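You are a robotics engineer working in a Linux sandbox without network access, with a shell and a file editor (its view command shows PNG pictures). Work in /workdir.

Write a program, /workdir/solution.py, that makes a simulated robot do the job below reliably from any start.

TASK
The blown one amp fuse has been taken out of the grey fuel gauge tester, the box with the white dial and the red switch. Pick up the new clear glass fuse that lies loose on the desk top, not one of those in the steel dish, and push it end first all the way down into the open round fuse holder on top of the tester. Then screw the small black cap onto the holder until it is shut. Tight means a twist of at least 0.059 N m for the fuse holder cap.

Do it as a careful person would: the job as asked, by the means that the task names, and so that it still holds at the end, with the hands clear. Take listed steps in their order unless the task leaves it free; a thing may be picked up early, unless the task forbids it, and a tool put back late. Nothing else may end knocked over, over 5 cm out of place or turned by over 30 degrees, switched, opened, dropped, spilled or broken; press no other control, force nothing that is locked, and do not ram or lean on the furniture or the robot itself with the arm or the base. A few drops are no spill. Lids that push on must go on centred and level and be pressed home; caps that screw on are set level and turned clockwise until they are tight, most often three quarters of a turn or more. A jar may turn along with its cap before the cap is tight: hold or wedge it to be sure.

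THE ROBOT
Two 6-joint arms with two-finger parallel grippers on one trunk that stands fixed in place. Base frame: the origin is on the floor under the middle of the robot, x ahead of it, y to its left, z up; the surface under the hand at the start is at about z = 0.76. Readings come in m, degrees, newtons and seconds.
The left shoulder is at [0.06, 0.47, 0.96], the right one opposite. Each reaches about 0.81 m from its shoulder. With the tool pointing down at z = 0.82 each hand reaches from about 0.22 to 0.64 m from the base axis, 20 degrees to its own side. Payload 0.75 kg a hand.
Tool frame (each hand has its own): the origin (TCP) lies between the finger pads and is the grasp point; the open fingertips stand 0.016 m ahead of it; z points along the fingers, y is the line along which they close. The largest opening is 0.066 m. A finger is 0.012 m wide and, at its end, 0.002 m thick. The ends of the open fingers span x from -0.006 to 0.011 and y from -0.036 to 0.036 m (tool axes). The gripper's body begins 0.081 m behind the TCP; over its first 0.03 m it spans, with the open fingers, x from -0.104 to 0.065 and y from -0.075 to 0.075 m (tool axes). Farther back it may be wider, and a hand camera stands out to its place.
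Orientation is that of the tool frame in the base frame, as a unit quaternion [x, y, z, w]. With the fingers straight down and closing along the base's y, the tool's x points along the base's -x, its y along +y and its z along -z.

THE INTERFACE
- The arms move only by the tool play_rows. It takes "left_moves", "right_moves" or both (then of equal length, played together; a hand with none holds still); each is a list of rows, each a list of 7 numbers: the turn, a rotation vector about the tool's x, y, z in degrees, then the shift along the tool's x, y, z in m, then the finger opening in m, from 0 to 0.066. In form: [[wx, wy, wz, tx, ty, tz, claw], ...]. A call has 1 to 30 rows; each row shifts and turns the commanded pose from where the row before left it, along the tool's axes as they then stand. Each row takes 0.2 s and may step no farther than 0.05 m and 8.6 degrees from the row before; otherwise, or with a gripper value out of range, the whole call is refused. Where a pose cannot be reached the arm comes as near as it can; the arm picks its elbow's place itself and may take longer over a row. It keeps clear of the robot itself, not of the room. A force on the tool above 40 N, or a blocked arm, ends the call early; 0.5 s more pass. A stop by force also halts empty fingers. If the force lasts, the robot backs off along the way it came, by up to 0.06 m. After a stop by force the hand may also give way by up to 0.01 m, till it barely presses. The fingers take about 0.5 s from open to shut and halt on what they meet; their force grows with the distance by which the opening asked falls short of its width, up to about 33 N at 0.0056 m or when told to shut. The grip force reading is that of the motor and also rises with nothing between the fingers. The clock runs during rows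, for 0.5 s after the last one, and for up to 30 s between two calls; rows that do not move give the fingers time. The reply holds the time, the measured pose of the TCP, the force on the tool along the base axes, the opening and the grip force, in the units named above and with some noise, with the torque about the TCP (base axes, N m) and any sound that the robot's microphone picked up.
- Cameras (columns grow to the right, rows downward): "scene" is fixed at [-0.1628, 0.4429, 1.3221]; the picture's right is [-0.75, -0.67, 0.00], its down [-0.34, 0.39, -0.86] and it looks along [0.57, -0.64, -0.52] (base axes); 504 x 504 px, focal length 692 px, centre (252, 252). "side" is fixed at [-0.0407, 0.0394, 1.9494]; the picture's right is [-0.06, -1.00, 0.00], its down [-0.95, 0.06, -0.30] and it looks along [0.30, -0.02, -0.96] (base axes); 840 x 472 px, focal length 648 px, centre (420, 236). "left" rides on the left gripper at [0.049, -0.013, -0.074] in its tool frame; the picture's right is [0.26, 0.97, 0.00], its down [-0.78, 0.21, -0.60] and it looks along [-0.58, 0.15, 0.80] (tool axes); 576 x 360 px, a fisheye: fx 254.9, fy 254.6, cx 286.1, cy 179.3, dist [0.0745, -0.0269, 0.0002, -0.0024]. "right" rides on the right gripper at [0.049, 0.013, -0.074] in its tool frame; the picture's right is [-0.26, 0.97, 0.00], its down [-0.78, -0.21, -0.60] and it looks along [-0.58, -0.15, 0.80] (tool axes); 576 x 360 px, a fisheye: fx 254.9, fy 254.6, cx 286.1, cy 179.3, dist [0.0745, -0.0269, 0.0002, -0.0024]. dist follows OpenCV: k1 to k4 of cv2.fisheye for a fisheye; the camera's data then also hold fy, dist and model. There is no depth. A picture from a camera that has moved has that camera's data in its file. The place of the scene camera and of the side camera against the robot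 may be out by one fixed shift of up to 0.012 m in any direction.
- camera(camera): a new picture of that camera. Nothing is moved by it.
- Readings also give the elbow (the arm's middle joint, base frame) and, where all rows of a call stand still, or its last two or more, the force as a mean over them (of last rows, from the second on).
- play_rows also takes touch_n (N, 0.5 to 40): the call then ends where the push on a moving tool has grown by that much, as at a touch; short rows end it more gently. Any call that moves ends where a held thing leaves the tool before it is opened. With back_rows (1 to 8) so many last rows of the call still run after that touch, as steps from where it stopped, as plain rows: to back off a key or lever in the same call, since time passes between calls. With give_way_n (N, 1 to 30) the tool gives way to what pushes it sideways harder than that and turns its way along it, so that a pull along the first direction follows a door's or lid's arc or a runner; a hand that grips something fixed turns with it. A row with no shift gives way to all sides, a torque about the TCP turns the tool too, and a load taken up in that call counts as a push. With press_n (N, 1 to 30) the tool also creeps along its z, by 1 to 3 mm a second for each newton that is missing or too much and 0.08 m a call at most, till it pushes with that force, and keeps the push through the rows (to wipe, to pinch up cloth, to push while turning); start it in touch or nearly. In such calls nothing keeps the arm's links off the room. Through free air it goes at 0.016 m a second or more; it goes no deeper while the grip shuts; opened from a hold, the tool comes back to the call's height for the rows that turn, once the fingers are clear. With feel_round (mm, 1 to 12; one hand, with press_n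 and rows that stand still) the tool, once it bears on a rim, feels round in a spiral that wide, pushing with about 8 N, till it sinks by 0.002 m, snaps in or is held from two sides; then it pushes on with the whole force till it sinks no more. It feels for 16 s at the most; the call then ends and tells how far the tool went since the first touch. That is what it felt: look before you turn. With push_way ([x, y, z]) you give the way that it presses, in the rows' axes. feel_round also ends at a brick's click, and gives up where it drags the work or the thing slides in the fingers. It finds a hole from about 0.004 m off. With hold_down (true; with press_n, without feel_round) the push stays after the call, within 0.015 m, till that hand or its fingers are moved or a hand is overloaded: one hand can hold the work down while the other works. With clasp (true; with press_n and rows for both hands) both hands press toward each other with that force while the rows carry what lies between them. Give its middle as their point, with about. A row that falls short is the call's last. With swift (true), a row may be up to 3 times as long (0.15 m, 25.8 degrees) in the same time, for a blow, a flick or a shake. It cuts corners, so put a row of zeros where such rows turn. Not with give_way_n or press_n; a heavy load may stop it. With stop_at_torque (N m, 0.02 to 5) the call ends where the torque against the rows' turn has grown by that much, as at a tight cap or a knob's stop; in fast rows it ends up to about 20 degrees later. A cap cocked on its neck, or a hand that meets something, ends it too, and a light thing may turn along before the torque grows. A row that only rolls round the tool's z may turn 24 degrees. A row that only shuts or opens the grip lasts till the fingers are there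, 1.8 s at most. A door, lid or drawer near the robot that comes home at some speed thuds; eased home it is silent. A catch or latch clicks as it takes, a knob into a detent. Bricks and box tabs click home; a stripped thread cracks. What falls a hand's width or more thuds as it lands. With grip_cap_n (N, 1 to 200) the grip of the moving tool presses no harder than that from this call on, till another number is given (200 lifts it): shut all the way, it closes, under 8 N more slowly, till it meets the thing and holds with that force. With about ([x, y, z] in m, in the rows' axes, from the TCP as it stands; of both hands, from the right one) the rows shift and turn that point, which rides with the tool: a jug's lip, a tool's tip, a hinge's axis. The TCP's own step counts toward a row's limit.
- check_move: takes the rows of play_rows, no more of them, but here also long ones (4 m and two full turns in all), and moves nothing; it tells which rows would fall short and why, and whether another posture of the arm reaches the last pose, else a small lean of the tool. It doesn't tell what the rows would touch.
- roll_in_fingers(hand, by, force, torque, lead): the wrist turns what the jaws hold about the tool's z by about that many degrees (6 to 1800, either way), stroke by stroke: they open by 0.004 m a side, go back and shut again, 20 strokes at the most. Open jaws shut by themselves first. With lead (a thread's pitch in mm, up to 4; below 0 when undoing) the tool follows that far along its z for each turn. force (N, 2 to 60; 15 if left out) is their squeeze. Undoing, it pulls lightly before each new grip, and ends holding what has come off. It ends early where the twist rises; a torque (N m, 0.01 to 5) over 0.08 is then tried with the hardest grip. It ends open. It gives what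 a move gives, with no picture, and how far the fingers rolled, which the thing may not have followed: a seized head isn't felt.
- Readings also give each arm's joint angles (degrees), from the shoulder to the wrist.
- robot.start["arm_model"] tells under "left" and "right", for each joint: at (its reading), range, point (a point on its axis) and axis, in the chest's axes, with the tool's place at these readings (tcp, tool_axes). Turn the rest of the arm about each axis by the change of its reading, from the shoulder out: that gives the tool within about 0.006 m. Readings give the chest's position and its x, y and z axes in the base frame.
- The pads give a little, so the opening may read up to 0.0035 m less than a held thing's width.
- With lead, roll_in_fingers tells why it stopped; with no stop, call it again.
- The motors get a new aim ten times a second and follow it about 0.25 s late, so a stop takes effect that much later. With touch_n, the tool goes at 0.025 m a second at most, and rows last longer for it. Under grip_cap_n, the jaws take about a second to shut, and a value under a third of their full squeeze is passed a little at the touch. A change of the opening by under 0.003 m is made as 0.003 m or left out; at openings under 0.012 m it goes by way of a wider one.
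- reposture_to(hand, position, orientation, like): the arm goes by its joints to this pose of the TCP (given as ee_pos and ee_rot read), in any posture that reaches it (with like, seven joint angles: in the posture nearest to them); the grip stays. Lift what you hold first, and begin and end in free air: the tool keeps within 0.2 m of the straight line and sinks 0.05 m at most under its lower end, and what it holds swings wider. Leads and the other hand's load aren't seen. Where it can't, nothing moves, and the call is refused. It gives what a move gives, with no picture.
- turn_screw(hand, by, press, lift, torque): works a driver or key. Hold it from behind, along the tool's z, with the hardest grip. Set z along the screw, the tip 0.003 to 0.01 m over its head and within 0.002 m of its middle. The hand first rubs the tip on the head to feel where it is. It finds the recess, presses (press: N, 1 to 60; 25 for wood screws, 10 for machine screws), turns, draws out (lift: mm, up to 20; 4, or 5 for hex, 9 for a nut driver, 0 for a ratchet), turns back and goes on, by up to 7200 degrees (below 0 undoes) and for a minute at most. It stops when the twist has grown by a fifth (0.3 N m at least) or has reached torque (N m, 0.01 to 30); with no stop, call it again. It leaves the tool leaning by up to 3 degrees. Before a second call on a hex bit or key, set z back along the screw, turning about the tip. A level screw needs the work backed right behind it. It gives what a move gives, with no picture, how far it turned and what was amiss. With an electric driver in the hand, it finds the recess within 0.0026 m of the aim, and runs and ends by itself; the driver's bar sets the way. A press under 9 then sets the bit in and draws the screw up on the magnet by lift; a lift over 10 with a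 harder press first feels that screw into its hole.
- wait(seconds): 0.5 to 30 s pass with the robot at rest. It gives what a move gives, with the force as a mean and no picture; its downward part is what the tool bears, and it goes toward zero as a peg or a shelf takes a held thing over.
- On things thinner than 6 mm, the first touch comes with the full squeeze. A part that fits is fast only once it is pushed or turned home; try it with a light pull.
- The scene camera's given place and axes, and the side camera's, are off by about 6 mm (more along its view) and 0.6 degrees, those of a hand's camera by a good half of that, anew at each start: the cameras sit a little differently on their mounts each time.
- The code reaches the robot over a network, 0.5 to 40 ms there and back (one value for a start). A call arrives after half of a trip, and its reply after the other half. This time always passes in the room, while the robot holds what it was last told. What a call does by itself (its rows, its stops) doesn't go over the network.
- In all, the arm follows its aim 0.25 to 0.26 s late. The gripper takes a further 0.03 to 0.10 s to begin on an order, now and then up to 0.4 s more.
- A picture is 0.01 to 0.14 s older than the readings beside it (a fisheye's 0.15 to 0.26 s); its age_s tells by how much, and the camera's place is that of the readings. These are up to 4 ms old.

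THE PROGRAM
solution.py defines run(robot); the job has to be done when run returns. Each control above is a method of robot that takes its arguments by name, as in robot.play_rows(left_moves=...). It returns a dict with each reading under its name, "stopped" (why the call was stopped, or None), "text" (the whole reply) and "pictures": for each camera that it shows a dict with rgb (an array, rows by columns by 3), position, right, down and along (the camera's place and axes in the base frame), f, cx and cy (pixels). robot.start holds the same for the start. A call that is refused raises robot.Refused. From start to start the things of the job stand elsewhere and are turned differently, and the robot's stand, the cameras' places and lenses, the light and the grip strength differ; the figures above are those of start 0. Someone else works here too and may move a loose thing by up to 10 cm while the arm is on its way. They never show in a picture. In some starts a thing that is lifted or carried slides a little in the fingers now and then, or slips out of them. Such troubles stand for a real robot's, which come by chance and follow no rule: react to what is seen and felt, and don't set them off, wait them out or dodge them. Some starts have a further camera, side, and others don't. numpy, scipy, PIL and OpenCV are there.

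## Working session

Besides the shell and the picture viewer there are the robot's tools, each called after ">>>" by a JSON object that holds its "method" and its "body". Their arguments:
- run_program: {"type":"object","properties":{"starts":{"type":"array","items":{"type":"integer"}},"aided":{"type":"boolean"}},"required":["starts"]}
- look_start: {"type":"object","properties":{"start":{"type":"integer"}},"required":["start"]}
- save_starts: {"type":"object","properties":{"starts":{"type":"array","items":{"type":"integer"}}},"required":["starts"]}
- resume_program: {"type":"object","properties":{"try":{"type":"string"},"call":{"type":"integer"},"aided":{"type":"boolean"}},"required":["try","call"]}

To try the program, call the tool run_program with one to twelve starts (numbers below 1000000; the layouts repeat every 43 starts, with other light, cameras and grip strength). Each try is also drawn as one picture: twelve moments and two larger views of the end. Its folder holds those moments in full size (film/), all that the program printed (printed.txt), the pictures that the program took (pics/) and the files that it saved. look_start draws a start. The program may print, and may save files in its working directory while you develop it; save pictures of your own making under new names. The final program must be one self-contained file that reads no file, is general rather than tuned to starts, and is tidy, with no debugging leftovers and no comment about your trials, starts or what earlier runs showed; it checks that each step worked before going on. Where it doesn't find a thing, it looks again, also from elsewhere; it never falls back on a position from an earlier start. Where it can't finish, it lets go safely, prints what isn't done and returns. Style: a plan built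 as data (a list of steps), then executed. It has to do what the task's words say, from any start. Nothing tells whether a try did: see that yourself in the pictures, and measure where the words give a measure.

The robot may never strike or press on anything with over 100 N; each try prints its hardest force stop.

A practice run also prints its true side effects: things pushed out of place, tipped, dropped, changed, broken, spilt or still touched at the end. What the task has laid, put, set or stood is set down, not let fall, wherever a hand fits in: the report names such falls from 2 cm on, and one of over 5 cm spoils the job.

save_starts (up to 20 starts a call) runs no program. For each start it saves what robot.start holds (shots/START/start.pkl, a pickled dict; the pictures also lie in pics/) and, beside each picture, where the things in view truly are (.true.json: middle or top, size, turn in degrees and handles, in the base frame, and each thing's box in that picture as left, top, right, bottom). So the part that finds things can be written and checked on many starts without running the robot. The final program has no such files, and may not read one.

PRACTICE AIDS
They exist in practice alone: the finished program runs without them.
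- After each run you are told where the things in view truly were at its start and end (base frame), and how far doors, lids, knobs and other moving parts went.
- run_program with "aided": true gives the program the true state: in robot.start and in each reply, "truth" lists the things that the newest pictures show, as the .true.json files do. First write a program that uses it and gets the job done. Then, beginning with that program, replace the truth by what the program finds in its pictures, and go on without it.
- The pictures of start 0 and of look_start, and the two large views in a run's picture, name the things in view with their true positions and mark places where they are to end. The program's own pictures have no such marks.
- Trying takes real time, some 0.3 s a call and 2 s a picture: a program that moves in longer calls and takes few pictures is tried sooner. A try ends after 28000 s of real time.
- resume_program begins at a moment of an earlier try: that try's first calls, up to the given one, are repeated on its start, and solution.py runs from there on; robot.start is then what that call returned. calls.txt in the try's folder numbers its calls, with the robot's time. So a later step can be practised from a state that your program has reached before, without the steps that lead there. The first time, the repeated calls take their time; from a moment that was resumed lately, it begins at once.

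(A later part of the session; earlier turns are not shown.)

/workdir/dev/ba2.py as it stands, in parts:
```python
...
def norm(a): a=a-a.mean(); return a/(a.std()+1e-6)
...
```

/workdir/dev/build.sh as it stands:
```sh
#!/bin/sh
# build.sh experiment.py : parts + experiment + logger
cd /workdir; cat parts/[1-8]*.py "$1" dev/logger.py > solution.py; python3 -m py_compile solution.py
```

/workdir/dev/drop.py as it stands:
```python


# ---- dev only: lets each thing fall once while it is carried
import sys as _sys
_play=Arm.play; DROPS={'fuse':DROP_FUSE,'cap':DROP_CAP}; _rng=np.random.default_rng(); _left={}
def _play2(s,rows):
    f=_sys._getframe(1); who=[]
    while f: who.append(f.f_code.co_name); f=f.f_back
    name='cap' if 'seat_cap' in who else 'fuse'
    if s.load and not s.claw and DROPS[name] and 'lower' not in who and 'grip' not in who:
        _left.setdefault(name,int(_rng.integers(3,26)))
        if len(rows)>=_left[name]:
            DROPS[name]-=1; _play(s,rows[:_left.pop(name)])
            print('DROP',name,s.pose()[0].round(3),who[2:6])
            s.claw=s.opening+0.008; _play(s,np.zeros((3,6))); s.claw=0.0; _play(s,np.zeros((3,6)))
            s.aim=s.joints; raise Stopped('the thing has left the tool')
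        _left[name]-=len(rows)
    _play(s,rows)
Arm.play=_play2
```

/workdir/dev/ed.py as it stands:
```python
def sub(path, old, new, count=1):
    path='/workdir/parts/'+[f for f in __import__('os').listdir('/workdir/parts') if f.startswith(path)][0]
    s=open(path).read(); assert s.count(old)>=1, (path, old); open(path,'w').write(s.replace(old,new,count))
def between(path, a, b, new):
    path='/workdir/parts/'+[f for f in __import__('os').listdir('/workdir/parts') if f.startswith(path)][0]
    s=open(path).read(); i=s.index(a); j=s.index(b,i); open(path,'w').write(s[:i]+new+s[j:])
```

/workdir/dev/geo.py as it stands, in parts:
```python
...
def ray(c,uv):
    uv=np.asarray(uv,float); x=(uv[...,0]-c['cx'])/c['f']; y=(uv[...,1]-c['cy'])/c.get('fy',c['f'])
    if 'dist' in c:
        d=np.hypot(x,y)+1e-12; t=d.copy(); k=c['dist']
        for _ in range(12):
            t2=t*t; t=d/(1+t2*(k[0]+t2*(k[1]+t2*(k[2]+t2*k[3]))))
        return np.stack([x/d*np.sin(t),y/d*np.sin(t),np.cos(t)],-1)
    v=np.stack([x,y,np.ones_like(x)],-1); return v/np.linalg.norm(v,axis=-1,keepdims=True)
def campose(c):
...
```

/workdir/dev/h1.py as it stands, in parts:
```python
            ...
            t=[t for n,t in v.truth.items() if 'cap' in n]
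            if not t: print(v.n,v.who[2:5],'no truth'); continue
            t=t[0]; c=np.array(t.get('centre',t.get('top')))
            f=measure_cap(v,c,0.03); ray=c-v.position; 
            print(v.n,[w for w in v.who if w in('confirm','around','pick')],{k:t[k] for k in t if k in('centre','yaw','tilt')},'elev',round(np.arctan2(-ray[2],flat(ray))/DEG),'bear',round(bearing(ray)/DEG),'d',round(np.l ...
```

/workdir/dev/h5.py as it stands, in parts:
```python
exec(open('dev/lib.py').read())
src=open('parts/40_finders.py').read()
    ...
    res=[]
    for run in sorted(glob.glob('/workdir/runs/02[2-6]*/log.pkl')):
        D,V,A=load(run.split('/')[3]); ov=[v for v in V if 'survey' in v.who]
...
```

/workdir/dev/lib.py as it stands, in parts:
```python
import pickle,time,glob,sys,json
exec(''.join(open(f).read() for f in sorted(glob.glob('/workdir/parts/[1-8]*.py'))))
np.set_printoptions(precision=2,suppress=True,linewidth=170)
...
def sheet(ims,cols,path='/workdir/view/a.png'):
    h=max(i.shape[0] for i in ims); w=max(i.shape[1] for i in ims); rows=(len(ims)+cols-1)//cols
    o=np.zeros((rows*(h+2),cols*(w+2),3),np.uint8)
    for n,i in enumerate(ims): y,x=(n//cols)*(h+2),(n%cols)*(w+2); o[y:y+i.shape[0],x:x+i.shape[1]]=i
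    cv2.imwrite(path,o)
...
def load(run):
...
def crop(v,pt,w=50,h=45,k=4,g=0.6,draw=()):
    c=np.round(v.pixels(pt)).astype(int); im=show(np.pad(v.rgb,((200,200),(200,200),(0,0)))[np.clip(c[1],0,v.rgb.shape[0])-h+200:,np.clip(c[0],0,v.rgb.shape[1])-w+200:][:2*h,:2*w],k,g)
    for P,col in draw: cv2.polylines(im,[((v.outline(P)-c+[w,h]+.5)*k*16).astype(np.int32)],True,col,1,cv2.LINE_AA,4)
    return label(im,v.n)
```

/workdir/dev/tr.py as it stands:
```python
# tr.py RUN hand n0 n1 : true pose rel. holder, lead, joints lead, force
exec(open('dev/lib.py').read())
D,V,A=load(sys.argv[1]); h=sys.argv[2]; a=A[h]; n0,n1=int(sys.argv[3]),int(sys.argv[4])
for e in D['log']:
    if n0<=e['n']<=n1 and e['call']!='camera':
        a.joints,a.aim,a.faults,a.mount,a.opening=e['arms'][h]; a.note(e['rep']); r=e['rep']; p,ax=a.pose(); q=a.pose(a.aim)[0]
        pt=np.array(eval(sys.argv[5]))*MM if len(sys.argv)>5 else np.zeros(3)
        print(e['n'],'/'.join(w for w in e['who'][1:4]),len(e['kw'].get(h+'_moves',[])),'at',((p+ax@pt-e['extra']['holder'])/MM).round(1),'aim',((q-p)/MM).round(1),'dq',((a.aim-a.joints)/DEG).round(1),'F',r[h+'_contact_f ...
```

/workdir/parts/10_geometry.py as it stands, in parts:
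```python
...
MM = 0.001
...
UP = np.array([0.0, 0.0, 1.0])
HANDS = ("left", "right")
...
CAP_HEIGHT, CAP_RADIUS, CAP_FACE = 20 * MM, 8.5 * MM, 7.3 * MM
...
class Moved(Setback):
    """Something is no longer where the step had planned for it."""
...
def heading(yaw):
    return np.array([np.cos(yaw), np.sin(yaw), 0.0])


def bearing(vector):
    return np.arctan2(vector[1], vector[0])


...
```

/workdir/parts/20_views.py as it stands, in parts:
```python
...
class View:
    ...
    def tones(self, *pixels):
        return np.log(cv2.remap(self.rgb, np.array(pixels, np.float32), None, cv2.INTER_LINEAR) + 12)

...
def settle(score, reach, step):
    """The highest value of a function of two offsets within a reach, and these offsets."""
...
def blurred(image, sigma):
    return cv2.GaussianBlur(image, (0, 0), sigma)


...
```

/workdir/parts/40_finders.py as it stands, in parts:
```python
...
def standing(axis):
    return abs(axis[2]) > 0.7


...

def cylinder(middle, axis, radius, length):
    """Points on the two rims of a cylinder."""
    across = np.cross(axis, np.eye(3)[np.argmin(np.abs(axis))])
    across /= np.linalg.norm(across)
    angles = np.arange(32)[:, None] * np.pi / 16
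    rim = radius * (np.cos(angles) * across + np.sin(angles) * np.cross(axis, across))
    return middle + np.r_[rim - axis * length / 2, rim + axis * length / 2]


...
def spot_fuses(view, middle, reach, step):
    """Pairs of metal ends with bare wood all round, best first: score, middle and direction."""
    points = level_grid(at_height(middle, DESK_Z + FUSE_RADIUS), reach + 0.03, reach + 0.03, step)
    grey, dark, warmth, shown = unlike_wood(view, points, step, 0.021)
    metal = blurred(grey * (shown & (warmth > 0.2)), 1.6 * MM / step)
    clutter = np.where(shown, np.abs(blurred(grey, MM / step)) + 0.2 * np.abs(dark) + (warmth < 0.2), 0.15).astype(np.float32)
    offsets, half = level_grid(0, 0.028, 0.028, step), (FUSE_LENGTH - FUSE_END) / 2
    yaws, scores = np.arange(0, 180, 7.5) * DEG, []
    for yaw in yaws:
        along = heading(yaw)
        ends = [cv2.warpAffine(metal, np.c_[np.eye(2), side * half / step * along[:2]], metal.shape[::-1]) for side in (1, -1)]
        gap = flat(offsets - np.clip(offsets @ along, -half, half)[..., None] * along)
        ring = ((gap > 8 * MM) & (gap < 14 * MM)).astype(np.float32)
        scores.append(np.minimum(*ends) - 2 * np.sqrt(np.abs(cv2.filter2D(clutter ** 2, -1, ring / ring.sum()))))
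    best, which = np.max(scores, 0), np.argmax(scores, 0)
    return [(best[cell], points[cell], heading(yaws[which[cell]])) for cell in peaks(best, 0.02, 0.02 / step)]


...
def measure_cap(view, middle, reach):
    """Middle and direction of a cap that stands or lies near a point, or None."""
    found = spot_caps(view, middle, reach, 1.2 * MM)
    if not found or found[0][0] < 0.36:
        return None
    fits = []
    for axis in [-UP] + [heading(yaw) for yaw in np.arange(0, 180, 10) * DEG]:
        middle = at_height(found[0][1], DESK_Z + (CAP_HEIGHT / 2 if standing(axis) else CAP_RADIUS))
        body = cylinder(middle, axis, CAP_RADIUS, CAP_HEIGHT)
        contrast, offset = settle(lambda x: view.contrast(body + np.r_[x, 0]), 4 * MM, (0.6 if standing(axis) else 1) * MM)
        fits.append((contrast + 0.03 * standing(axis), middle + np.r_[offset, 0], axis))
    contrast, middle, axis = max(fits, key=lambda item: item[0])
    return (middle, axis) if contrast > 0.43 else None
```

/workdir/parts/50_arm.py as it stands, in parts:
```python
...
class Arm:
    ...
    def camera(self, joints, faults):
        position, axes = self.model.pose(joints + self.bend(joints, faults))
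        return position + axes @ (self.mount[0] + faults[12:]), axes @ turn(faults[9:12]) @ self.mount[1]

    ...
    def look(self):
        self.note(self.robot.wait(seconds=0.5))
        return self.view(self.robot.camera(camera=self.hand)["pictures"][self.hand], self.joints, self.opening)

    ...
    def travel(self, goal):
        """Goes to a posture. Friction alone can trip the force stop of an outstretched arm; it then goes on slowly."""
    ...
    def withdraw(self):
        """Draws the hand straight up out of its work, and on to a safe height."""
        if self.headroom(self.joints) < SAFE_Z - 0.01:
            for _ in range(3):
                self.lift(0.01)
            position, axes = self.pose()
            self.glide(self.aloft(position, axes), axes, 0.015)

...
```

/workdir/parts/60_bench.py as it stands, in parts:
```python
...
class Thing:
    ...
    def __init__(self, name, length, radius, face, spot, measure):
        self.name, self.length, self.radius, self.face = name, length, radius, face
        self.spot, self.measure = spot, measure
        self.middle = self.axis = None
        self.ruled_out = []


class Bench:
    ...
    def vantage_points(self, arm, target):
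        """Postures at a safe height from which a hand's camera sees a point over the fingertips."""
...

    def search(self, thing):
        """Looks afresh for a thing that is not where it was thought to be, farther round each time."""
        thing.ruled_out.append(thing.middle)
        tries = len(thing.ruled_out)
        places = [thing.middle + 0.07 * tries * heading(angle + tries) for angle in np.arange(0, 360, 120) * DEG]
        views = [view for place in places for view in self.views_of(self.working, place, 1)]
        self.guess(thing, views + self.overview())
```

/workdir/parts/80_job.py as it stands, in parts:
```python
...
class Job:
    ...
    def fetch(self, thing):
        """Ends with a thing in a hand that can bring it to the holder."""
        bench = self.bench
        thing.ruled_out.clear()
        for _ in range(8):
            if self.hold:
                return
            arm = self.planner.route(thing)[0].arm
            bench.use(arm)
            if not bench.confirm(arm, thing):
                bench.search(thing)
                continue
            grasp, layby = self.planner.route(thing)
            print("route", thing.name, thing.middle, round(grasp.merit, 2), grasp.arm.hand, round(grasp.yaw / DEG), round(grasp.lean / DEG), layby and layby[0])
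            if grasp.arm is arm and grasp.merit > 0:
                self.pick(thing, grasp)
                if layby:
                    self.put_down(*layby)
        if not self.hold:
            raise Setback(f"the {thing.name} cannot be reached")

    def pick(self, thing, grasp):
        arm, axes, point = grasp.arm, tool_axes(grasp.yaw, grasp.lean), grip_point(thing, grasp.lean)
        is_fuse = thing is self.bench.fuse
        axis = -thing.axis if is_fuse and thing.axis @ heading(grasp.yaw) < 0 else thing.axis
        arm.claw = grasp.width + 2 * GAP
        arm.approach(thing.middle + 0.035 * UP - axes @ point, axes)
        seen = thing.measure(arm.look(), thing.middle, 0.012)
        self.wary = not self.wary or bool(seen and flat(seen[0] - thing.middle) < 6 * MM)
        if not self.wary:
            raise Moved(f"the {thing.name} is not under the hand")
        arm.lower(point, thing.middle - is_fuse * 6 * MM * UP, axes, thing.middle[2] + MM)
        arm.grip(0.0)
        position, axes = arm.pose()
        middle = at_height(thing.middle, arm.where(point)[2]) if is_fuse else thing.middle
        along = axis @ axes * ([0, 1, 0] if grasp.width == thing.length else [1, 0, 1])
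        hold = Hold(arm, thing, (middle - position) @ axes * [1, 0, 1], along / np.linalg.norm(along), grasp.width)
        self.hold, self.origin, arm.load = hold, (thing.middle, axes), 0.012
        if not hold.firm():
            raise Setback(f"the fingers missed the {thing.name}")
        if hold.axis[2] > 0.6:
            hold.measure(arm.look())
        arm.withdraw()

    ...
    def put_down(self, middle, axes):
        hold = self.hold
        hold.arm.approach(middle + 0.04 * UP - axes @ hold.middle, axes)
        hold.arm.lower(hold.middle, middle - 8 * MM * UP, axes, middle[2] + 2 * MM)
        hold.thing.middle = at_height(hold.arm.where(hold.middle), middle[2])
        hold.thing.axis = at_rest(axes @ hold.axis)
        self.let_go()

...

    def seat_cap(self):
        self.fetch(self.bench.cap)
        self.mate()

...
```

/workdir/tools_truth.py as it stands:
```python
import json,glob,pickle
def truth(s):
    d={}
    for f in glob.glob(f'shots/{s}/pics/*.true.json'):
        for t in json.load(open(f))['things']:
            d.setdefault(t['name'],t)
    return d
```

```bash
cd /workdir && cat > /tmp/e1.py <<'EOF'
exec(open('/workdir/dev/ed.py').read())
sub('40','metal = blurred(grey * (shown','metal = blurred((grey - np.maximum(dark, 0)) * (shown')
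sub('40','''def cylinder(middle, axis, radius, length):
    """Points on the two rims of a cylinder."""
    across = np.cross(axis, np.eye(3)[np.argmin(np.abs(axis))])
    across /= np.linalg.norm(across)
    angles = np.arange(32)[:, None] * np.pi / 16
    rim = radius * (np.cos(angles) * across + np.sin(angles) * np.cross(axis, across))
''','''def crosswise(axis):
    """Two directions that are square to an axis and to each other."""
    across = np.cross(axis, np.eye(3)[np.argmin(np.abs(axis))])
    return np.array([across, np.cross(axis, across)]) / np.linalg.norm(across)


def cylinder(middle, axis, radius, length):
    """Points on the two rims of a cylinder."""
    angles = np.arange(32) * np.pi / 16
    rim = radius * np.c_[np.cos(angles), np.sin(angles)] @ crosswise(axis)
''')
sub('40','''    return (middle, axis) if contrast > 0.43 else None
''','''    return (middle, axis) if contrast > 0.43 else None


def hollow(view, face, axis):
    """Whether an end face of the cap shows the dark bore."""
    def score(offset):
        circles = [cylinder(face + offset @ crosswise(axis), axis, radius, 0) for radius in (5.9 * MM, 3 * MM)]
        rim, bore = view.tones(*map(view.pixels, circles)).mean(-1)
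        return np.percentile(rim - bore, 25)

    print("hollow", settle(score, 2.5 * MM, 0.5 * MM))
    return settle(score, 2.5 * MM, 0.5 * MM)[0] > 0.18
''')
sub('60','        self.ruled_out = []\n','        self.ruled_out, self.tumbled = [], False\n')
sub('60','''    def search(self, thing):''','''    def orient_cap(self, arm):
        """Finds which end of the cap is open, by a slanting look at one of them."""
        cap, way = self.cap, heading(bearing(self.cap.axis))
        arm.travel(max(self.vantage_points(arm, cap.middle), default=arm.aim,
                       key=lambda q: abs((arm.camera(q, arm.faults)[0] - cap.middle) @ way)))
        view = arm.look()
        facing = cap.axis * np.sign((view.position - cap.middle) @ cap.axis)
        cap.axis = facing if hollow(view, cap.middle + facing * CAP_HEIGHT / 2, facing) else -facing

    def search(self, thing):''')
sub('80','''        for _ in range(8):
            if self.hold:
                return
            arm =''','''        for _ in range(12):
            if self.hold:
                return
            arm =''')
sub('80','''                continue
            grasp, layby =''','''                continue
            if thing is bench.cap and (thing.tumbled or not standing(thing.axis)):
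                bench.orient_cap(arm)
            grasp, layby =''')
sub('80','''                self.pick(thing, grasp)
                if layby:''','''                self.pick(thing, grasp)
                if self.hold and layby:''')
sub('80','''    def pick(self, thing, grasp):
''','''    def pick(self, thing, grasp):
        """Takes a thing. If a last look does not show it under the hand, it is first measured once more."""
''')
sub('80','''            raise Moved(f"the {thing.name} is not under the hand")
''','''            print("not under the hand")
            return arm.withdraw()
''')
sub('80','''        hold = self.hold
        if hold and not hold.entered:''','''        hold = self.hold
        if hold:
            hold.thing.tumbled = True
        if hold and not hold.entered:''')
EOF
python3 /tmp/e1.py && cat > dev/h6.py <<'EOF'
exec(open('dev/lib.py').read().replace("for f in sorted(glob.glob('/workdir/parts/[1-8]*.py'))))","for f in sorted(glob.glob('/workdir/parts/[1-8]*.py'))).replace('print(\"hollow\"','0 and print(\"hollow\"'))"))
n=miss=lying=0; ims=[]
for f in sorted(glob.glob('/workdir/runs/02[2-6]*/log.pkl')):
    run=f.split('/')[3]; D,V,A=load(run)
    for v in V:
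        if v.cam in HANDS and ('confirm' in v.who or v.who[1]=='pick') and 'seat_cap' in v.who and v.opening>0.025:
            t=[t for n_,t in v.truth.items() if 'cap' in n_]
            if not t or t[0]['tilt']>10: continue
            c=np.array(t[0]['centre']); m=measure_cap(v,c,0.03); n+=1
            if m is None: miss+=1; print(run,v.n,v.who[1:3],'miss'); ims.append(crop(v,c,40,40,2))
            elif not standing(m[1]): lying+=1; print(run,v.n,v.who[1:3],'lying'); ims.append(crop(v,c,40,40,2))
            elif hollow(v,m[0]+UP*0.01,UP): print(run,v.n,'hollow')
print(n,miss,lying); sheet(ims,8)
EOF
python3 dev/h6.py
```

```text
023_start9 422 ['views_of', 'confirm'] miss
023_start9 437 ['views_of', 'confirm'] miss
023_start9 440 ['views_of', 'confirm'] miss
023_start9 443 ['views_of', 'confirm'] miss
023_start9 459 ['views_of', 'confirm'] miss
023_start9 462 ['views_of', 'confirm'] miss
023_start9 465 ['views_of', 'confirm'] miss
023_start9 481 ['views_of', 'confirm'] miss
023_start9 484 ['views_of', 'confirm'] miss
023_start9 487 ['views_of', 'confirm'] miss
023_start9 580 ['views_of', 'confirm'] miss
023_start9 583 ['views_of', 'confirm'] miss
023_start9 587 ['views_of', 'confirm'] miss
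026_start64 283 ['pick', 'fetch'] miss
026_start64 298 ['pick', 'fetch'] miss
49 15 0
```

View /workdir/view/a.png

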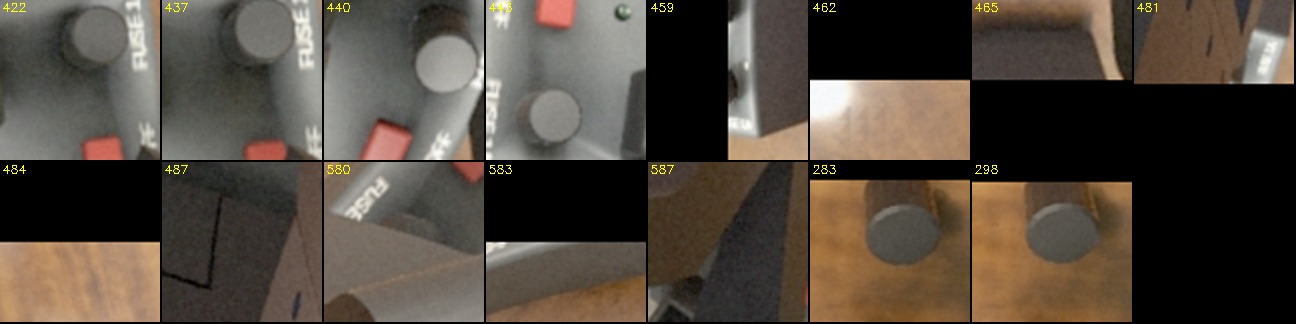

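```bash
cd /workdir && (echo "DROP_FUSE=0; DROP_CAP=1"; cat dev/drop.py) > dev/exp.py; dev/build.sh dev/exp.py; cat runs/026_start64/printed.txt | head -30
```

```text
route fuse [ 0.4129 -0.0086  0.7632] 0.72 right 89 15 [ 0.362  -0.008   0.7632]
route fuse [ 0.3733 -0.0033  0.7632] 0.93 left 347 45 None
held 0.71 [ 0.9  0.6 20.8]
landed [0. 0. 0.] [ 0.7 -0.7 -6.6]
press [23.4 16.2] 9 19.4
fuse top 0.96 [ 0.9 -0.6]
route cap [ 0.4837 -0.0292  0.77  ] 0.61 right 30 30 [0.402 0.012 0.77 ]
trouble, trying to put the cap over the fuse: the cap is not under the hand
route cap [ 0.483  -0.0289  0.77  ] 0.61 right 30 30 [0.402 0.012 0.77 ]
held 0.64 [5.1 0.6 8.7]
route cap [0.4127 0.0209 0.77  ] 0.88 left 300 15 None
held 0.74 [ 3.5  0.  12.8]
landed [0. 0. 0.] [-1.5  0.2 -6.7]
press [9.3 1.1] 8 15.0
twists 37 0.04 [0.08 0.07 0.11 0.11 0.11 0.24 0.25] [ 0.  -0.2 10.1]
```

>>> {"method": "run_program", "body": {"starts": [46,50,53,59], "aided": true}}

```text
start 46: the program ran to its end; ended at 475 s after 440 calls; force stops 0; side effects: none; picture: runs/029_start46/film.png
truly, at the start (base frame, m): one amp fuse middle [0.42, -0.11, 0.763], turned -90.0 degrees; tester fuse holder top [0.35, 0.076, 0.794], turned -163.0 degrees; fuel gauge tester middle [0.408, 0.064, 0.795], turned -163.0 degrees; tester switch middle [0.389, 0.088, 0.814], turned to -10.0 degrees (shut -10.0, open 10.0); fuse holder cap middle [0.49, -0.13, 0.77], turned -90.0 degrees; fuel gauge needle middle [0.451, 0.088, 0.812], turned to -0.0 degrees (shut 0.0, open 100.0); tester battery middle [0.463, 0.036, 0.796], turned -163.0 degrees; smoked five amp fuse middle [0.66, -0.138, 0.767], turned -90.0 degrees; five amp fuse middle [0.66, -0.114, 0.767], turned -85.0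 degrees; fuse dish middle [0.66, -0.115, 0.77], turned -90.0 degrees; fifteen amp fuse middle [0.664, -0.126, 0.767], turned -95.0 degrees; test probe middle [0.564, 0.212, 0.768], turned 108.0 degrees; smoked one amp fuse middle [0.685, -0.12, 0.767], turned 0.0 degrees; test probe middle [0.589, 0.203, 0.768], turned 104.0 degrees; soldering iron middle [0.771, -0.28, 0.8], turned 0.0 degrees; black lead plug middle [0.66, 0.252, 0.797], turned -70.0 degrees
truly, at the end (base frame, m): one amp fuse middle [0.351, 0.079, 0.81], turned -157.0 degrees; tester fuse holder top [0.351, 0.079, 0.794], turned -176.0 degrees; fuel gauge tester middle [0.405, 0.054, 0.795], turned -176.0 degrees; fuse holder cap middle [0.351, 0.079, 0.821], turned 43.0 degrees; tester switch middle [0.391, 0.082, 0.814], turned to -10.0 degrees (shut -10.0, open 10.0); fuel gauge needle middle [0.452, 0.069, 0.812], turned to 0.0 degrees (shut 0.0, open 100.0)
truly, parts that move: tester switch turns from -10 (shut) to 10 (open) degrees: -10 at the start, -10 to -10 on the way, -10 at the end; fuel gauge needle turns from 0 (shut) to 100 (open) degrees: -0 at the start, -0 to -0 on the way, 0 at the end; multimeter dial turns from 0 (shut) to 135 (open) degrees: 0 at the start, 0 to 0 on the way, 0 at the end; monitor power key slides from 0 (shut) to 1 (open) mm: -0 at the start, -0 to -0 on the way, -0 at the end
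route fuse [ 0.4247 -0.1063  0.7632] 0.89 right 0 45 None
not under the hand
route fuse [ 0.4244 -0.106   0.7632] 0.89 right -1 45 None
held 0.73 [-0.8  0.5 21.2]
press [-4.5 -6.8] 3 9.5
landed [0. 0. 0.] [ 1.6  1.1 -6.8]
fuse top 0.99 [0.1 0.5]
press [22.8 15.6] 9 18.7
fuse top 0.99 [ 2.8 -1.5]
route cap [ 0.4949 -0.1252  0.77  ] 0.78 right 90 30 None
held 0.8 [ 3.5 -0.1 12.4]
DROP cap [ 0.49  -0.13   0.901] ['withdraw', 'pick', 'fetch', 'seat_cap']
trouble, trying to put the cap over the fuse: the thing has left the tool
hollow (np.float32(0.006153226), array([ 0.0024, -0.002 ]))
route cap [ 0.4904 -0.1273  0.77  ] 0.78 right 90 30 None
held 0.8 [ 3.5 -0.2 12.5]
landed [0. 0. 0.] [1.2 3.4 0.1]
fuse top 0.85 [2.9 0.5]
landed [0. 0. 0.] [ 0.7  1.5 -8.5]
press [7.5 1.6] 10 12.3
twists 45 0.06 [0.07 0.1  0.15 0.09 0.19 0.26 0.28] [-0.4 -0.4  6.3]

start 50: the program ran to its end; ended at 1996 s after 1491 calls; force stops 3, the hardest at 40 N; side effects: none; picture: runs/029_start50/film.png
truly, at the start (base frame, m): one amp fuse middle [0.42, -0.11, 0.763], turned -90.0 degrees; tester fuse holder top [0.436, 0.054, 0.794], turned 46.0 degrees; fuel gauge tester middle [0.379, 0.036, 0.795], turned 46.0 degrees; fuel gauge needle middle [0.354, -0.006, 0.812], turned to -0.0 degrees (shut 0.0, open 100.0); fuse holder cap middle [0.49, -0.13, 0.77], turned -90.0 degrees; tester switch middle [0.408, 0.024, 0.814], turned to -10.0 degrees (shut -10.0, open 10.0); tester battery middle [0.318, 0.034, 0.796], turned 46.0 degrees; smoked five amp fuse middle [0.66, -0.138, 0.767], turned -90.0 degrees; five amp fuse middle [0.66, -0.114, 0.767], turned -85.0 degrees; fuse dish middle [0.66, -0.115, 0.77], turned -90.0 degrees; fifteen amp fuse middle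 [0.664, -0.126, 0.767], turned -95.0 degrees; smoked one amp fuse middle [0.685, -0.12, 0.767], turned 0.0 degrees; test probe middle [0.564, 0.212, 0.768], turned 108.0 degrees; test probe middle [0.589, 0.203, 0.768], turned 104.0 degrees; soldering iron middle [0.771, -0.28, 0.8], turned 0.0 degrees; black lead plug middle [0.66, 0.252, 0.797], turned -70.0 degrees
truly, at the end (base frame, m): one amp fuse middle [0.437, 0.054, 0.81], turned -157.0 degrees; tester fuse holder top [0.436, 0.054, 0.794], turned 46.0 degrees; fuel gauge tester middle [0.38, 0.036, 0.795], turned 46.0 degrees
truly, parts that move: fuel gauge needle turns from 0 (shut) to 100 (open) degrees: -0 at the start, -0 to -0 on the way, 0 at the end; tester switch turns from -10 (shut) to 10 (open) degrees: -10 at the start, -10 to -10 on the way, -10 at the end; multimeter dial turns from 0 (shut) to 135 (open) degrees: 0 at the start, 0 to 0 on the way, 0 at the end; monitor power key slides from 0 (shut) to 1 (open) mm: -0 at the start, -0 to -0 on the way, -0 at the end; keyboard tray slides from 0 (shut) to 280 (open) mm: 0 at the start, 0 to 0 on the way, 0 at the end; caliper slider slides from 0 (shut) to 150 (open) mm: 0 at the start, 0 to 0 on the way, 0 at the end; caliper case lid turns from 0 (shut) to 115 (open) degrees: -0 at the start, -0 to -0 on the way, -0 at the end; caliper lock screw turns from 0 (shut) to 180 (open) degrees: 0 at the start, 0 to 0 on the way, 0 at the end
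route fuse [ 0.4184 -0.1132  0.7632] 0.87 right -1 45 None
not under the hand
route fuse [ 0.4185 -0.1134  0.7632] 0.87 right -1 45 None
held 0.82 [ 1.   0.1 21. ]
landed [0. 0. 0.] [ 0.1  0.5 -6.5]
fuse top 0.99 [ 0.6 -0.5]
press [19.7 15.8] 9 19.4
fuse top 0.99 [0.6 0. ]
route cap [ 0.4886 -0.1334  0.77  ] 0.77 right 0 30 None
held 0.87 [ 6.3  0.  10.3]
DROP cap [ 0.454 -0.033  0.917] ['travel', 'approach', 'hover', 'mate']
trouble, trying to put the cap over the fuse: the thing has left the tool
hollow (np.float32(0.14697754), array([-0.0015,  0.003 ]))
route cap [ 0.7573 -0.033   0.7685] -1.0 left 0 45 None
trouble, trying to put the cap over the fuse: the left arm was stopped: stopped in row 7 (left hand): the force on the tool passed its limit at 40 N (the readings are from after the stop); the commanded pose is now the measured one
trouble, trying to put the cap over the fuse: the cap is not to be seen
trouble, trying to put the cap over the fuse: the tester is not where it was
trouble, trying to put the cap over the fuse: the tester is not where it was
trouble, trying to put the cap over the fuse: the tester is not where it was
hollow (np.float32(0.24557632), array([-0.0023,  0.001 ]))
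route cap [ 0.7542 -0.0298  0.7685] -1.0 left -180 45 None
trouble, trying to put the cap over the fuse: the tester is not where it was
trouble, trying to put the cap over the fuse: the tester is not where it was
not done: put the cap over the fuse
not done: set the cap on the holder
not done: screw the cap tight
not done: draw the hands back

start 53: the program ran to its end; ended at 529 s after 472 calls; force stops 0; side effects: none; picture: runs/029_start53/film.png
truly, at the start (base frame, m): one amp fuse middle [0.42, -0.06, 0.763], turned -90.0 degrees; tester fuse holder top [0.408, 0.092, 0.794], turned 88.0 degrees; fuel gauge tester middle [0.378, 0.041, 0.795], turned 88.0 degrees; fuel gauge needle middle [0.387, -0.007, 0.812], turned to -0.0 degrees (shut 0.0, open 100.0); tester battery middle [0.333, -0.002, 0.796], turned 88.0 degrees; tester switch middle [0.406, 0.052, 0.814], turned to -10.0 degrees (shut -10.0, open 10.0); fuse holder cap middle [0.49, -0.08, 0.77], turned -90.0 degrees; test probe middle [0.564, 0.262, 0.768], turned 108.0 degrees; smoked five amp fuse middle [0.66, -0.088, 0.767], turned -90.0 degrees; test probe middle [0.59, 0.253, 0.768], turned 104.0 degrees; five amp fuse middle [0.66, -0.064, 0.767], turned -85.0 degrees; fuse dish middle [0.66, -0.065, 0.77], turned -90.0 degrees; fifteen amp fuse middle [0.664, -0.076, 0.767], turned -95.0 degrees; smoked one amp fuse middle [0.685, -0.07, 0.767], turned 0.0 degrees
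truly, at the end (base frame, m): one amp fuse middle [0.407, 0.091, 0.81], turned -24.0 degrees; tester fuse holder top [0.406, 0.091, 0.794], turned 87.0 degrees; fuel gauge tester middle [0.375, 0.041, 0.795], turned 87.0 degrees; fuse holder cap middle [0.406, 0.091, 0.821], turned 118.0 degrees; tester switch middle [0.404, 0.051, 0.814], turned to -10.0 degrees (shut -10.0, open 10.0); tester battery middle [0.331, -0.002, 0.796], turned 87.0 degrees; fuel gauge needle middle [0.384, -0.008, 0.812], turned to 0.0 degrees (shut 0.0, open 100.0); test probe middle [0.564, 0.262, 0.768], turned 108.0 degrees
truly, parts that move: fuel gauge needle turns from 0 (shut) to 100 (open) degrees: -0 at the start, -0 to -0 on the way, 0 at the end; tester switch turns from -10 (shut) to 10 (open) degrees: -10 at the start, -10 to -10 on the way, -10 at the end; monitor power key slides from 0 (shut) to 1 (open) mm: -0 at the start, -0 to -0 on the way, -0 at the end; soldering iron power key slides from 0 (shut) to 1 (open) mm: -0 at the start, -0 to -0 on the way, -0 at the end
route fuse [ 0.4197 -0.057   0.7632] 0.92 right 90 15 [ 0.4162 -0.0863  0.7632]
route fuse [ 0.4179 -0.0845  0.7632] 0.77 right 105 45 None
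held 0.72 [-0.4 -0.1 21.2]
landed [0. 0. 0.] [ 1.4  1.2 -6.8]
fuse top 0.98 [ 0.8 -0.2]
press [21.9 15.7] 10 19.8
fuse top 1.0 [ 1.4 -2. ]
route cap [ 0.4903 -0.076   0.77  ] 0.55 right 0 30 None
held 0.86 [ 3.2 -0.2 13.1]
DROP cap [ 0.485 -0.077  0.839] ['withdraw', 'pick', 'fetch', 'seat_cap']
trouble, trying to put the cap over the fuse: the thing has left the tool
hollow (np.float32(0.020428896), array([-0.0009, -0.0001]))
route cap [ 0.488  -0.0784  0.77  ] 0.55 right 0 30 None
held 0.85 [ 0.9 -0.2 13.5]
landed [0. 0. 0.] [-0.3  0.1 -8.7]
press [7.3 1.2] 10 11.8
trouble, trying to set the cap on the holder: row 1 steps farther than a row can; nothing moved
twists 40 0.02 [0.09 0.08 0.05 0.11 0.11 0.15 0.33] [ 0.6 -0.6  9.4]

start 59: the program ran to its end; ended at 418 s after 410 calls; force stops 0; side effects: none; picture: runs/029_start59/film.png
truly, at the start (base frame, m): one amp fuse middle [0.37, -0.11, 0.763], turned -90.0 degrees; tester fuse holder top [0.454, -0.024, 0.794], turned -81.0 degrees; fuel gauge tester middle [0.473, 0.032, 0.795], turned -81.0 degrees; fuel gauge needle middle [0.455, 0.077, 0.812], turned to -0.0 degrees (shut 0.0, open 100.0); tester switch middle [0.447, 0.016, 0.814], turned to -10.0 degrees (shut -10.0, open 10.0); tester battery middle [0.508, 0.083, 0.796], turned -81.0 degrees; test probe middle [0.514, 0.212, 0.768], turned 108.0 degrees; fuse holder cap middle [0.44, -0.13, 0.77], turned -90.0 degrees; test probe middle [0.539, 0.203, 0.768], turned 104.0 degrees; red lead plug middle [0.628, 0.22, 0.797], turned -70.0 degrees; black lead plug middle [0.61, 0.252, 0.797], turned -70.0 degrees; five amp fuse middle [0.61, -0.114, 0.767], turned -85.0 degrees; fuse dish middle [0.61, -0.115, 0.77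], turned -90.0 degrees; smoked five amp fuse middle [0.61, -0.138, 0.767], turned -90.0 degrees; multimeter dial middle [0.663, 0.255, 0.801], turned to 0.0 degrees (shut 0.0, open 135.0); fifteen amp fuse middle [0.614, -0.126, 0.767], turned -95.0 degrees
truly, at the end (base frame, m): one amp fuse middle [0.454, -0.022, 0.81], turned -156.0 degrees; tester fuse holder top [0.454, -0.023, 0.794], turned -80.0 degrees; fuel gauge tester middle [0.474, 0.033, 0.795], turned -80.0 degrees; test probe middle [0.514, 0.212, 0.768], turned 108.0 degrees; fuel gauge needle middle [0.455, 0.079, 0.812], turned to -0.0 degrees (shut 0.0, open 100.0)
truly, parts that move: fuel gauge needle turns from 0 (shut) to 100 (open) degrees: -0 at the start, -0 to -0 on the way, -0 at the end; tester switch turns from -10 (shut) to 10 (open) degrees: -10 at the start, -10 to -10 on the way, -10 at the end; multimeter dial turns from 0 (shut) to 135 (open) degrees: 0 at the start, 0 to 0 on the way, 0 at the end; monitor power key slides from 0 (shut) to 1 (open) mm: -0 at the start, -0 to -0 on the way, -0 at the end; soldering iron power key slides from 0 (shut) to 1 (open) mm: -0 at the start, -0 to -0 on the way, -0 at the end
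route fuse [ 0.3851 -0.1062  0.7632] 0.92 right -1 45 None
not under the hand
route fuse [ 0.3847 -0.1071  0.7632] 0.92 right -1 45 None
held 0.73 [-0.8  0.  20.5]
landed [0. 0. 0.] [ 1.8  1.4 -0.3]
press [-2.1 -7.3] 4 7.9
landed [0. 0. 0.] [ 0.8  0.8 -7.3]
fuse top 0.98 [-0.5  1.1]
press [18.7 14.2] 9 19.1
fuse top 0.98 [0.  0.2]
route cap [ 0.4548 -0.1265  0.77  ] 0.89 right 0 15 None
held 0.79 [ 3.2 -0.2 12.7]
DROP cap [ 0.453 -0.129  0.801] ['lift', 'withdraw', 'pick', 'fetch']
trouble, trying to put the cap over the fuse: the thing has left the tool
hollow (np.float32(0.0362885), array([-0.0025, -0.0018]))
route cap [ 0.4526 -0.1305  0.77  ] 0.89 right 0 15 None
held 0.74 [ 2.7 -0.4 13.4]
landed [0. 0. 0.] [ 0.7  2.3 -7. ]
press [9.  0.2] 8 14.7
twists 21 0.0 [-0.   -0.02  0.01  0.04  0.02  0.01  0.04] [1.2 0.4 7.7]
twists 39 0.01 [0.02 0.   0.07 0.1  0.14 0.13 0.22] [ 3.1 -0.5 11. ]
```

```bash
cd /workdir && cat > dev/h7.py <<'EOF'
exec(open('dev/lib.py').read())
D,V,A=load('029_start53')
L=[e for e in D['log'] if 'lower_cap' in e['who'] or 'recover' in e['who']]
print([(e['n'],e['who'][1:4]) for e in L][-22:])
EOF
python3 dev/h7.py; python3 dev/stops.py 2>/dev/null | tail -5; cat dev/stops.py; cat dev/tw.py
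```

```text
[(312, ['_play2', 'grip', 'let_go']), (316, ['_play2', 'follow', 'glide']), (378, ['_play2', 'follow', 'shift']), (379, ['_play2', 'follow', 'shift']), (380, ['_play2', 'follow', 'shift']), (381, ['_play2', 'follow', 'shift']), (382, ['_play2', 'follow', 'shift']), (383, ['_play2', 'follow', 'shift']), (384, ['_play2', 'follow', 'shift']), (385, ['_play2', 'follow', 'shift']), (386, ['_play2', 'follow', 'shift']), (387, ['_play2', 'grip', 'let_go']), (391, ['_play2', 'follow', 'glide']), (395, ['_play2', 'follow', 'glide'])]
import pickle,sys,glob
for run in sys.argv[1:]:
  for f in sorted(glob.glob(f'/workdir/runs/{run}*/log.pkl')):
    D=pickle.load(open(f,'rb'))
    for e in D['log']:
        if e['n']>0 and e['rep'].get('stopped'): print(f.split('/')[3],e['n'],e['who'][1:6],e['rep']['stopped'][:90])
exec(open('dev/lib.py').read())
sounds=set()
for f in sorted(glob.glob(f'/workdir/runs/{sys.argv[1]}*/log.pkl')):
    D=pickle.load(open(f,'rb')); rows=[]
    for e in D['log']:
        r=e['rep']
        for k in r:
            if 'sound' in k and r[k]: sounds.add((f.split('/')[3],e['n'],str(r[k])))
        if e['who'][1:3]==['follow','tighten_cap']:
            h='left' if 'left_moves' in e['kw'] else 'right'; T={t['name']:t for t in r['truth']}
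            z=Rotation.from_quat(r[h+'_ee_rot']).as_matrix()[:,2]
            c=T.get('fuse holder cap',{}).get('yaw',np.nan); t=T.get('fuel gauge tester',{}).get('yaw',np.nan)
            rows.append((np.array(r[h+'_wrist_torque'])@-z,c,t))
    if not rows: continue
    R=np.array(rows); rel=np.degrees(np.unwrap(np.radians(R[:,1]-R[:,2]))); rel=rel[0]-rel
    print(f.split('/')[3][4:],'med %.2f'%np.median(R[:,0]),' '.join(f'{a:.0f}:{100*b:.0f}' for a,b in zip(rel[-10:],R[-10:,0])),'tester',R[-1,2]-R[0,2])
print(sounds)
```

```bash
cd /workdir && python3 dev/tr.py 029_start53 right 376 396; python3 dev/stops.py 029; grep -c . runs/029_start53/calls.txt; sed -n 385,398p runs/029_start53/calls.txt | cut -c1-260; python3 dev/tr.py 029_start46 right 405 436 | tail -24
```

```text
376 _play2/follow/shift 1 at [-3.5 -3.9 32.6] aim [ -5.2  -3.3 -25.5] dq [ 0.1  2.1  0.1  0.8 -0.1 -0. ] F [0.8, 1.0, 5.4] o 15.8 
377 _play2/follow/shift 1 at [-4.2 -4.8 29.4] aim [ -4.6  -2.8 -23.7] dq [ 0.1  2.1 -0.1  0.8  0.1 -0. ] F [-0.4, -0.1, 4.0] o 15.8 
378 _play2/follow/shift 1 at [-4.2 -4.7 28. ] aim [ -4.9  -2.4 -24.2] dq [ 0.1  2.2 -0.3  0.8  0.1  0. ] F [-2.0, -4.7, 4.9] o 15.8 
379 _play2/follow/shift 1 at [-4.2 -4.1 25.9] aim [ -5.1  -2.5 -24.2] dq [ 0.1  2.3 -0.5  0.9  0.4 -0.2] F [2.3, 3.6, 4.8] o 15.8 
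380 _play2/follow/shift 1 at [-4.5 -3.8 24.5] aim [ -5.1  -2.5 -24.8] dq [ 0.1  2.4 -0.5  0.8  0.3 -0.1] F [-0.4, -1.2, 4.9] o 15.8 
381 _play2/follow/shift 1 at [-4.7 -3.7 23.6] aim [ -5.   -2.4 -25.8] dq [ 0.1  2.5 -0.5  1.   0.2 -0. ] F [0.6, -0.2, 4.7] o 15.8 
382 _play2/follow/shift 1 at [-4.7 -3.6 23.5] aim [ -5.2  -2.3 -27.7] dq [ 0.1  2.7 -0.6  1.   0.1  0. ] F [-0.1, 0.5, 8.4] o 15.8 
383 _play2/follow/shift 1 at [-4.7 -3.5 23.5] aim [ -5.4  -2.2 -29.7] dq [ 0.1  2.9 -0.6  1.  -0.1  0.1] F [-8.5, -18.7, 6.5] o 15.8 
384 _play2/follow/shift 1 at [-4.6 -3.5 23.4] aim [ -5.6  -2.1 -31.6] dq [ 0.1  3.1 -0.6  1.  -0.2 -0. ] F [-8.3, -16.7, 10.5] o 15.8 
385 _play2/follow/shift 1 at [-4.5 -3.3 23.3] aim [ -5.9  -2.1 -33.6] dq [ 0.1  3.2 -0.6  1.  -0.4  0. ] F [-9.5, -18.8, 10.4] o 15.8 
386 _play2/follow/shift 1 at [-4.  -2.6 23.3] aim [ -6.6  -2.7 -35.5] dq [ 0.1  3.4 -0.6  1.1 -0.3 -0. ] F [-6.4, -13.5, 11.8] o 15.8 
387 _play2/grip/let_go 2 at [-3.9 -2.5 22.3] aim [ -6.8  -2.8 -34.5] dq [ 0.2  3.4 -0.8  1.3  0.2 -0.3] F [7.3, 14.1, 1.0] o 31.0 
388 _play2/follow/glide 3 at [-5.1 -3.  20.6] aim [-0.7  7.9 48.2] dq [ 0.2 -3.5 -1.9  1.4  2.3 -1. ] F [-0.9, -2.0, 2.8] o 31.0 
389 _play2/follow/glide 3 at [-6.2 -4.5 20.6] aim [-0.1  8.7 58.2] dq [ 0.2 -4.3 -2.1  1.3  2.6 -1. ] F [-4.4, -9.9, -2.0] o 31.0 
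390 _play2/follow/glide 3 at [-7.2 -6.7 21.4] aim [ 0.3 10.2 67.4] dq [ 0.2 -5.  -2.2  1.3  2.4 -0.8] F [-3.0, -8.4, -4.2] o 31.0 
391 _play2/follow/glide 4 at [-10.8  -7.5  66. ] aim [ 0.5  5.5 79.8] dq [-0.1 -6.1 -2.2  1.6  2.1 -1.2] F [0.9, -1.2, -8.7] o 31.0 
392 _play2/follow/glide 3 at [-11.3  -8.3  75.7] aim [ 0.3  5.1 80. ] dq [-0.1 -5.8 -2.7  1.6  2.3 -1.1] F [0.7, 0.2, -7.6] o 31.0 
393 _play2/follow/glide 3 at [-11.8  -9.1  87.2] aim [ 0.   4.8 78.4] dq [-0.2 -5.2 -3.7  1.7  2.9 -1.4] F [3.1, 5.3, -7.2] o 31.0 
394 _play2/follow/glide 3 at [-11.8  -8.8  96.6] aim [-0.7  3.3 78.9] dq [-0.2 -5.5 -3.3  1.7  2.6 -1.3] F [-0.8, -0.1, -7.2] o 31.0 
395 _play2/follow/glide 1 at [-11.9  -8.5  97.1] aim [-0.6  3.  78.5] dq [-0.2 -5.5 -3.2  1.7  2.6 -1.2] F [1.2, 0.0, -8.7] o 31.0 
396 _play2/follow/sweep 21 at [-154.4 -437.4  246.6] aim [-5.7 -7.2 23.6] dq [-2.7 -3.  -2.2  2.2  3.  -2.3] F [9.5, 6.7, 3.4] o 31.0 
029_start50 471 ['_play2', 'follow', 'sweep', 'travel', 'views_of'] stopped in row 5 (left hand): the force on the tool passed its limit at 40 N (the readings
029_start50 472 ['_play2', 'follow', 'sweep', 'travel', 'views_of'] stopped in row 7 (left hand): the force on the tool passed its limit at 40 N (the readings
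029_start50 478 ['_play2', 'follow', 'sweep', 'travel', 'views_of'] stopped in row 4 (left hand): the force on the tool passed its limit at 40 N (the readings
471
385 437.5 s play_rows
386 438.3 s play_rows
387 440.7 s play_rows
388 441.8 s play_rows
389 443.0 s play_rows
390 444.1 s play_rows
391 445.5 s play_rows
392 446.6 s play_rows
393 447.7 s play_rows
394 448.9 s play_rows
395 449.6 s play_rows
396 454.4 s play_rows
397 459.0 s play_rows
398 460.0 s wait
413 _play2/follow/tighten_cap 0 at [ -86.2 -431.3  276.8] aim [ 1.8  0.6 -6.3] dq [ 0.1  1.8 -0.1 -0.2  0.7  0.1] F [2.1, 1.0, -0.2] o 30.8 
414 _play2/follow/tighten_cap 0 at [ -86.3 -431.3  276.8] aim [ 1.9  0.6 -6.3] dq [ 0.1  1.8 -0.1 -0.2  0.7  0.1] F [2.5, 1.2, 0.3] o 30.8 
415 _play2/follow/tighten_cap 0 at [ -86.3 -431.3  276.8] aim [ 1.9  0.6 -6.4] dq [ 0.1  1.8 -0.1 -0.2  0.7  0.1] F [2.5, 1.4, 0.4] o 30.8 
416 _play2/follow/tighten_cap 0 at [ -86.3 -431.4  276.9] aim [ 1.8  0.8 -6.4] dq [ 0.1  1.8 -0.1 -0.2  0.6  0.1] F [2.7, 1.8, 0.6] o 30.8 
417 _play2/follow/tighten_cap 0 at [ -86.3 -431.4  276.9] aim [ 1.8  0.8 -6.4] dq [ 0.1  1.8 -0.1 -0.2  0.6  0.1] F [2.8, 1.3, -0.3] o 30.8 
418 _play2/follow/tighten_cap 0 at [ -86.3 -431.4  276.9] aim [ 1.8  0.8 -6.4] dq [ 0.1  1.8 -0.1 -0.2  0.6  0.1] F [1.9, 1.3, 0.3] o 30.8 
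419 _play2/follow/tighten_cap 0 at [ -86.3 -431.4  276.9] aim [ 1.8  0.8 -6.4] dq [ 0.1  1.8 -0.1 -0.2  0.6  0.1] F [3.3, 1.4, 1.0] o 30.8 
420 _play2/follow/tighten_cap 0 at [ -86.3 -431.4  276.9] aim [ 1.8  0.8 -6.5] dq [ 0.1  1.8 -0.1 -0.2  0.6  0.1] F [2.7, 0.7, 0.1] o 30.8 
421 _play2/follow/tighten_cap 0 at [ -86.3 -431.4  276.9] aim [ 1.8  0.8 -6.5] dq [ 0.1  1.8 -0.1 -0.2  0.6  0.1] F [2.6, 1.6, 0.2] o 30.8 
422 _play2/follow/tighten_cap 0 at [ -86.3 -431.4  276.9] aim [ 1.8  0.8 -6.5] dq [ 0.1  1.8 -0.1 -0.2  0.6  0.1] F [2.5, 0.1, 0.4] o 30.8 
423 _play2/follow/tighten_cap 0 at [ -86.3 -431.4  276.9] aim [ 1.8  0.8 -6.5] dq [ 0.1  1.8 -0.1 -0.2  0.6  0.1] F [1.8, 1.0, 0.1] o 30.8 
424 _play2/follow/tighten_cap 0 at [ -86.4 -431.4  276.9] aim [ 1.9  0.8 -6.5] dq [ 0.1  1.8 -0.1 -0.2  0.6  0.1] F [1.6, 1.4, -0.6] o 30.8 
425 _play2/follow/tighten_cap 0 at [ -86.4 -431.4  276.9] aim [ 1.9  0.8 -6.5] dq [ 0.1  1.8 -0.1 -0.2  0.6  0.1] F [2.8, 0.7, 0.0] o 30.8 
426 _play2/follow/tighten_cap 0 at [ -86.3 -431.4  277.1] aim [ 1.9  0.7 -6.6] dq [ 0.1  1.8 -0.1 -0.2  0.7  0.1] F [2.1, 1.6, 0.0] o 30.8 
427 _play2/follow/tighten_cap 0 at [ -86.3 -431.5  277.1] aim [ 1.9  0.8 -6.6] dq [ 0.1  1.8 -0.1 -0.2  0.6  0.1] F [1.0, 1.5, -0.1] o 30.8 
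428 _play2/follow/tighten_cap 0 at [ -86.3 -431.5  277.1] aim [ 1.9  0.8 -6.6] dq [ 0.1  1.8 -0.1 -0.2  0.6  0.1] F [2.4, 1.2, -0.2] o 30.8 
429 _play2/follow/tighten_cap 0 at [ -86.3 -431.5  277.1] aim [ 1.9  0.8 -6.6] dq [ 0.1  1.8 -0.1 -0.2  0.6  0.1] F [1.6, 0.4, 0.5] o 30.8 
430 _play2/follow/tighten_cap 0 at [ -86.3 -431.5  277.1] aim [ 1.9  0.8 -6.6] dq [ 0.1  1.8 -0.1 -0.2  0.6  0.1] F [2.2, 0.9, 0.3] o 30.8 
431 _play2/follow/tighten_cap 0 at [ -86.3 -431.5  277.1] aim [ 1.9  0.8 -6.6] dq [ 0.1  1.8 -0.1 -0.2  0.6  0.1] F [1.7, 0.6, -0.3] o 30.8 
432 _play2/grip/let_go 0 at [ -86.6 -431.5  277.1] aim [ 2.1  0.8 -6.7] dq [ 0.1  1.9 -0.2 -0.2  0.7  0.1] F [2.1, 1.6, 0.7] o 30.8 
433 _play2/follow/glide 0 at [ -86.6 -431.5  277.1] aim [ 2.1  0.8 -6.7] dq [ 0.1  1.9 -0.2 -0.2  0.7  0.1] F [1.2, 1.0, -1.4] o 30.8 
434 _play2/follow/glide 0 at [ -86.6 -431.5  277.1] aim [ 2.2  0.8 -6.7] dq [ 0.1  1.9 -0.2 -0.2  0.6  0.1] F [2.2, 0.9, 0.6] o 30.8 
435 _play2/follow/glide 0 at [ -86.6 -431.5  277.1] aim [ 2.2  0.8 -6.7] dq [ 0.1  1.9 -0.2 -0.2  0.6  0.1] F [0.4, 1.2, 0.2] o 30.8 
436 _play2/follow/glide 0 at [ -86.6 -431.5  277.2] aim [ 2.2  0.8 -6.8] dq [ 0.1  1.9 -0.2 -0.2  0.6  0.1] F [1.8, 1.7, 0.8] o 30.8 
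```

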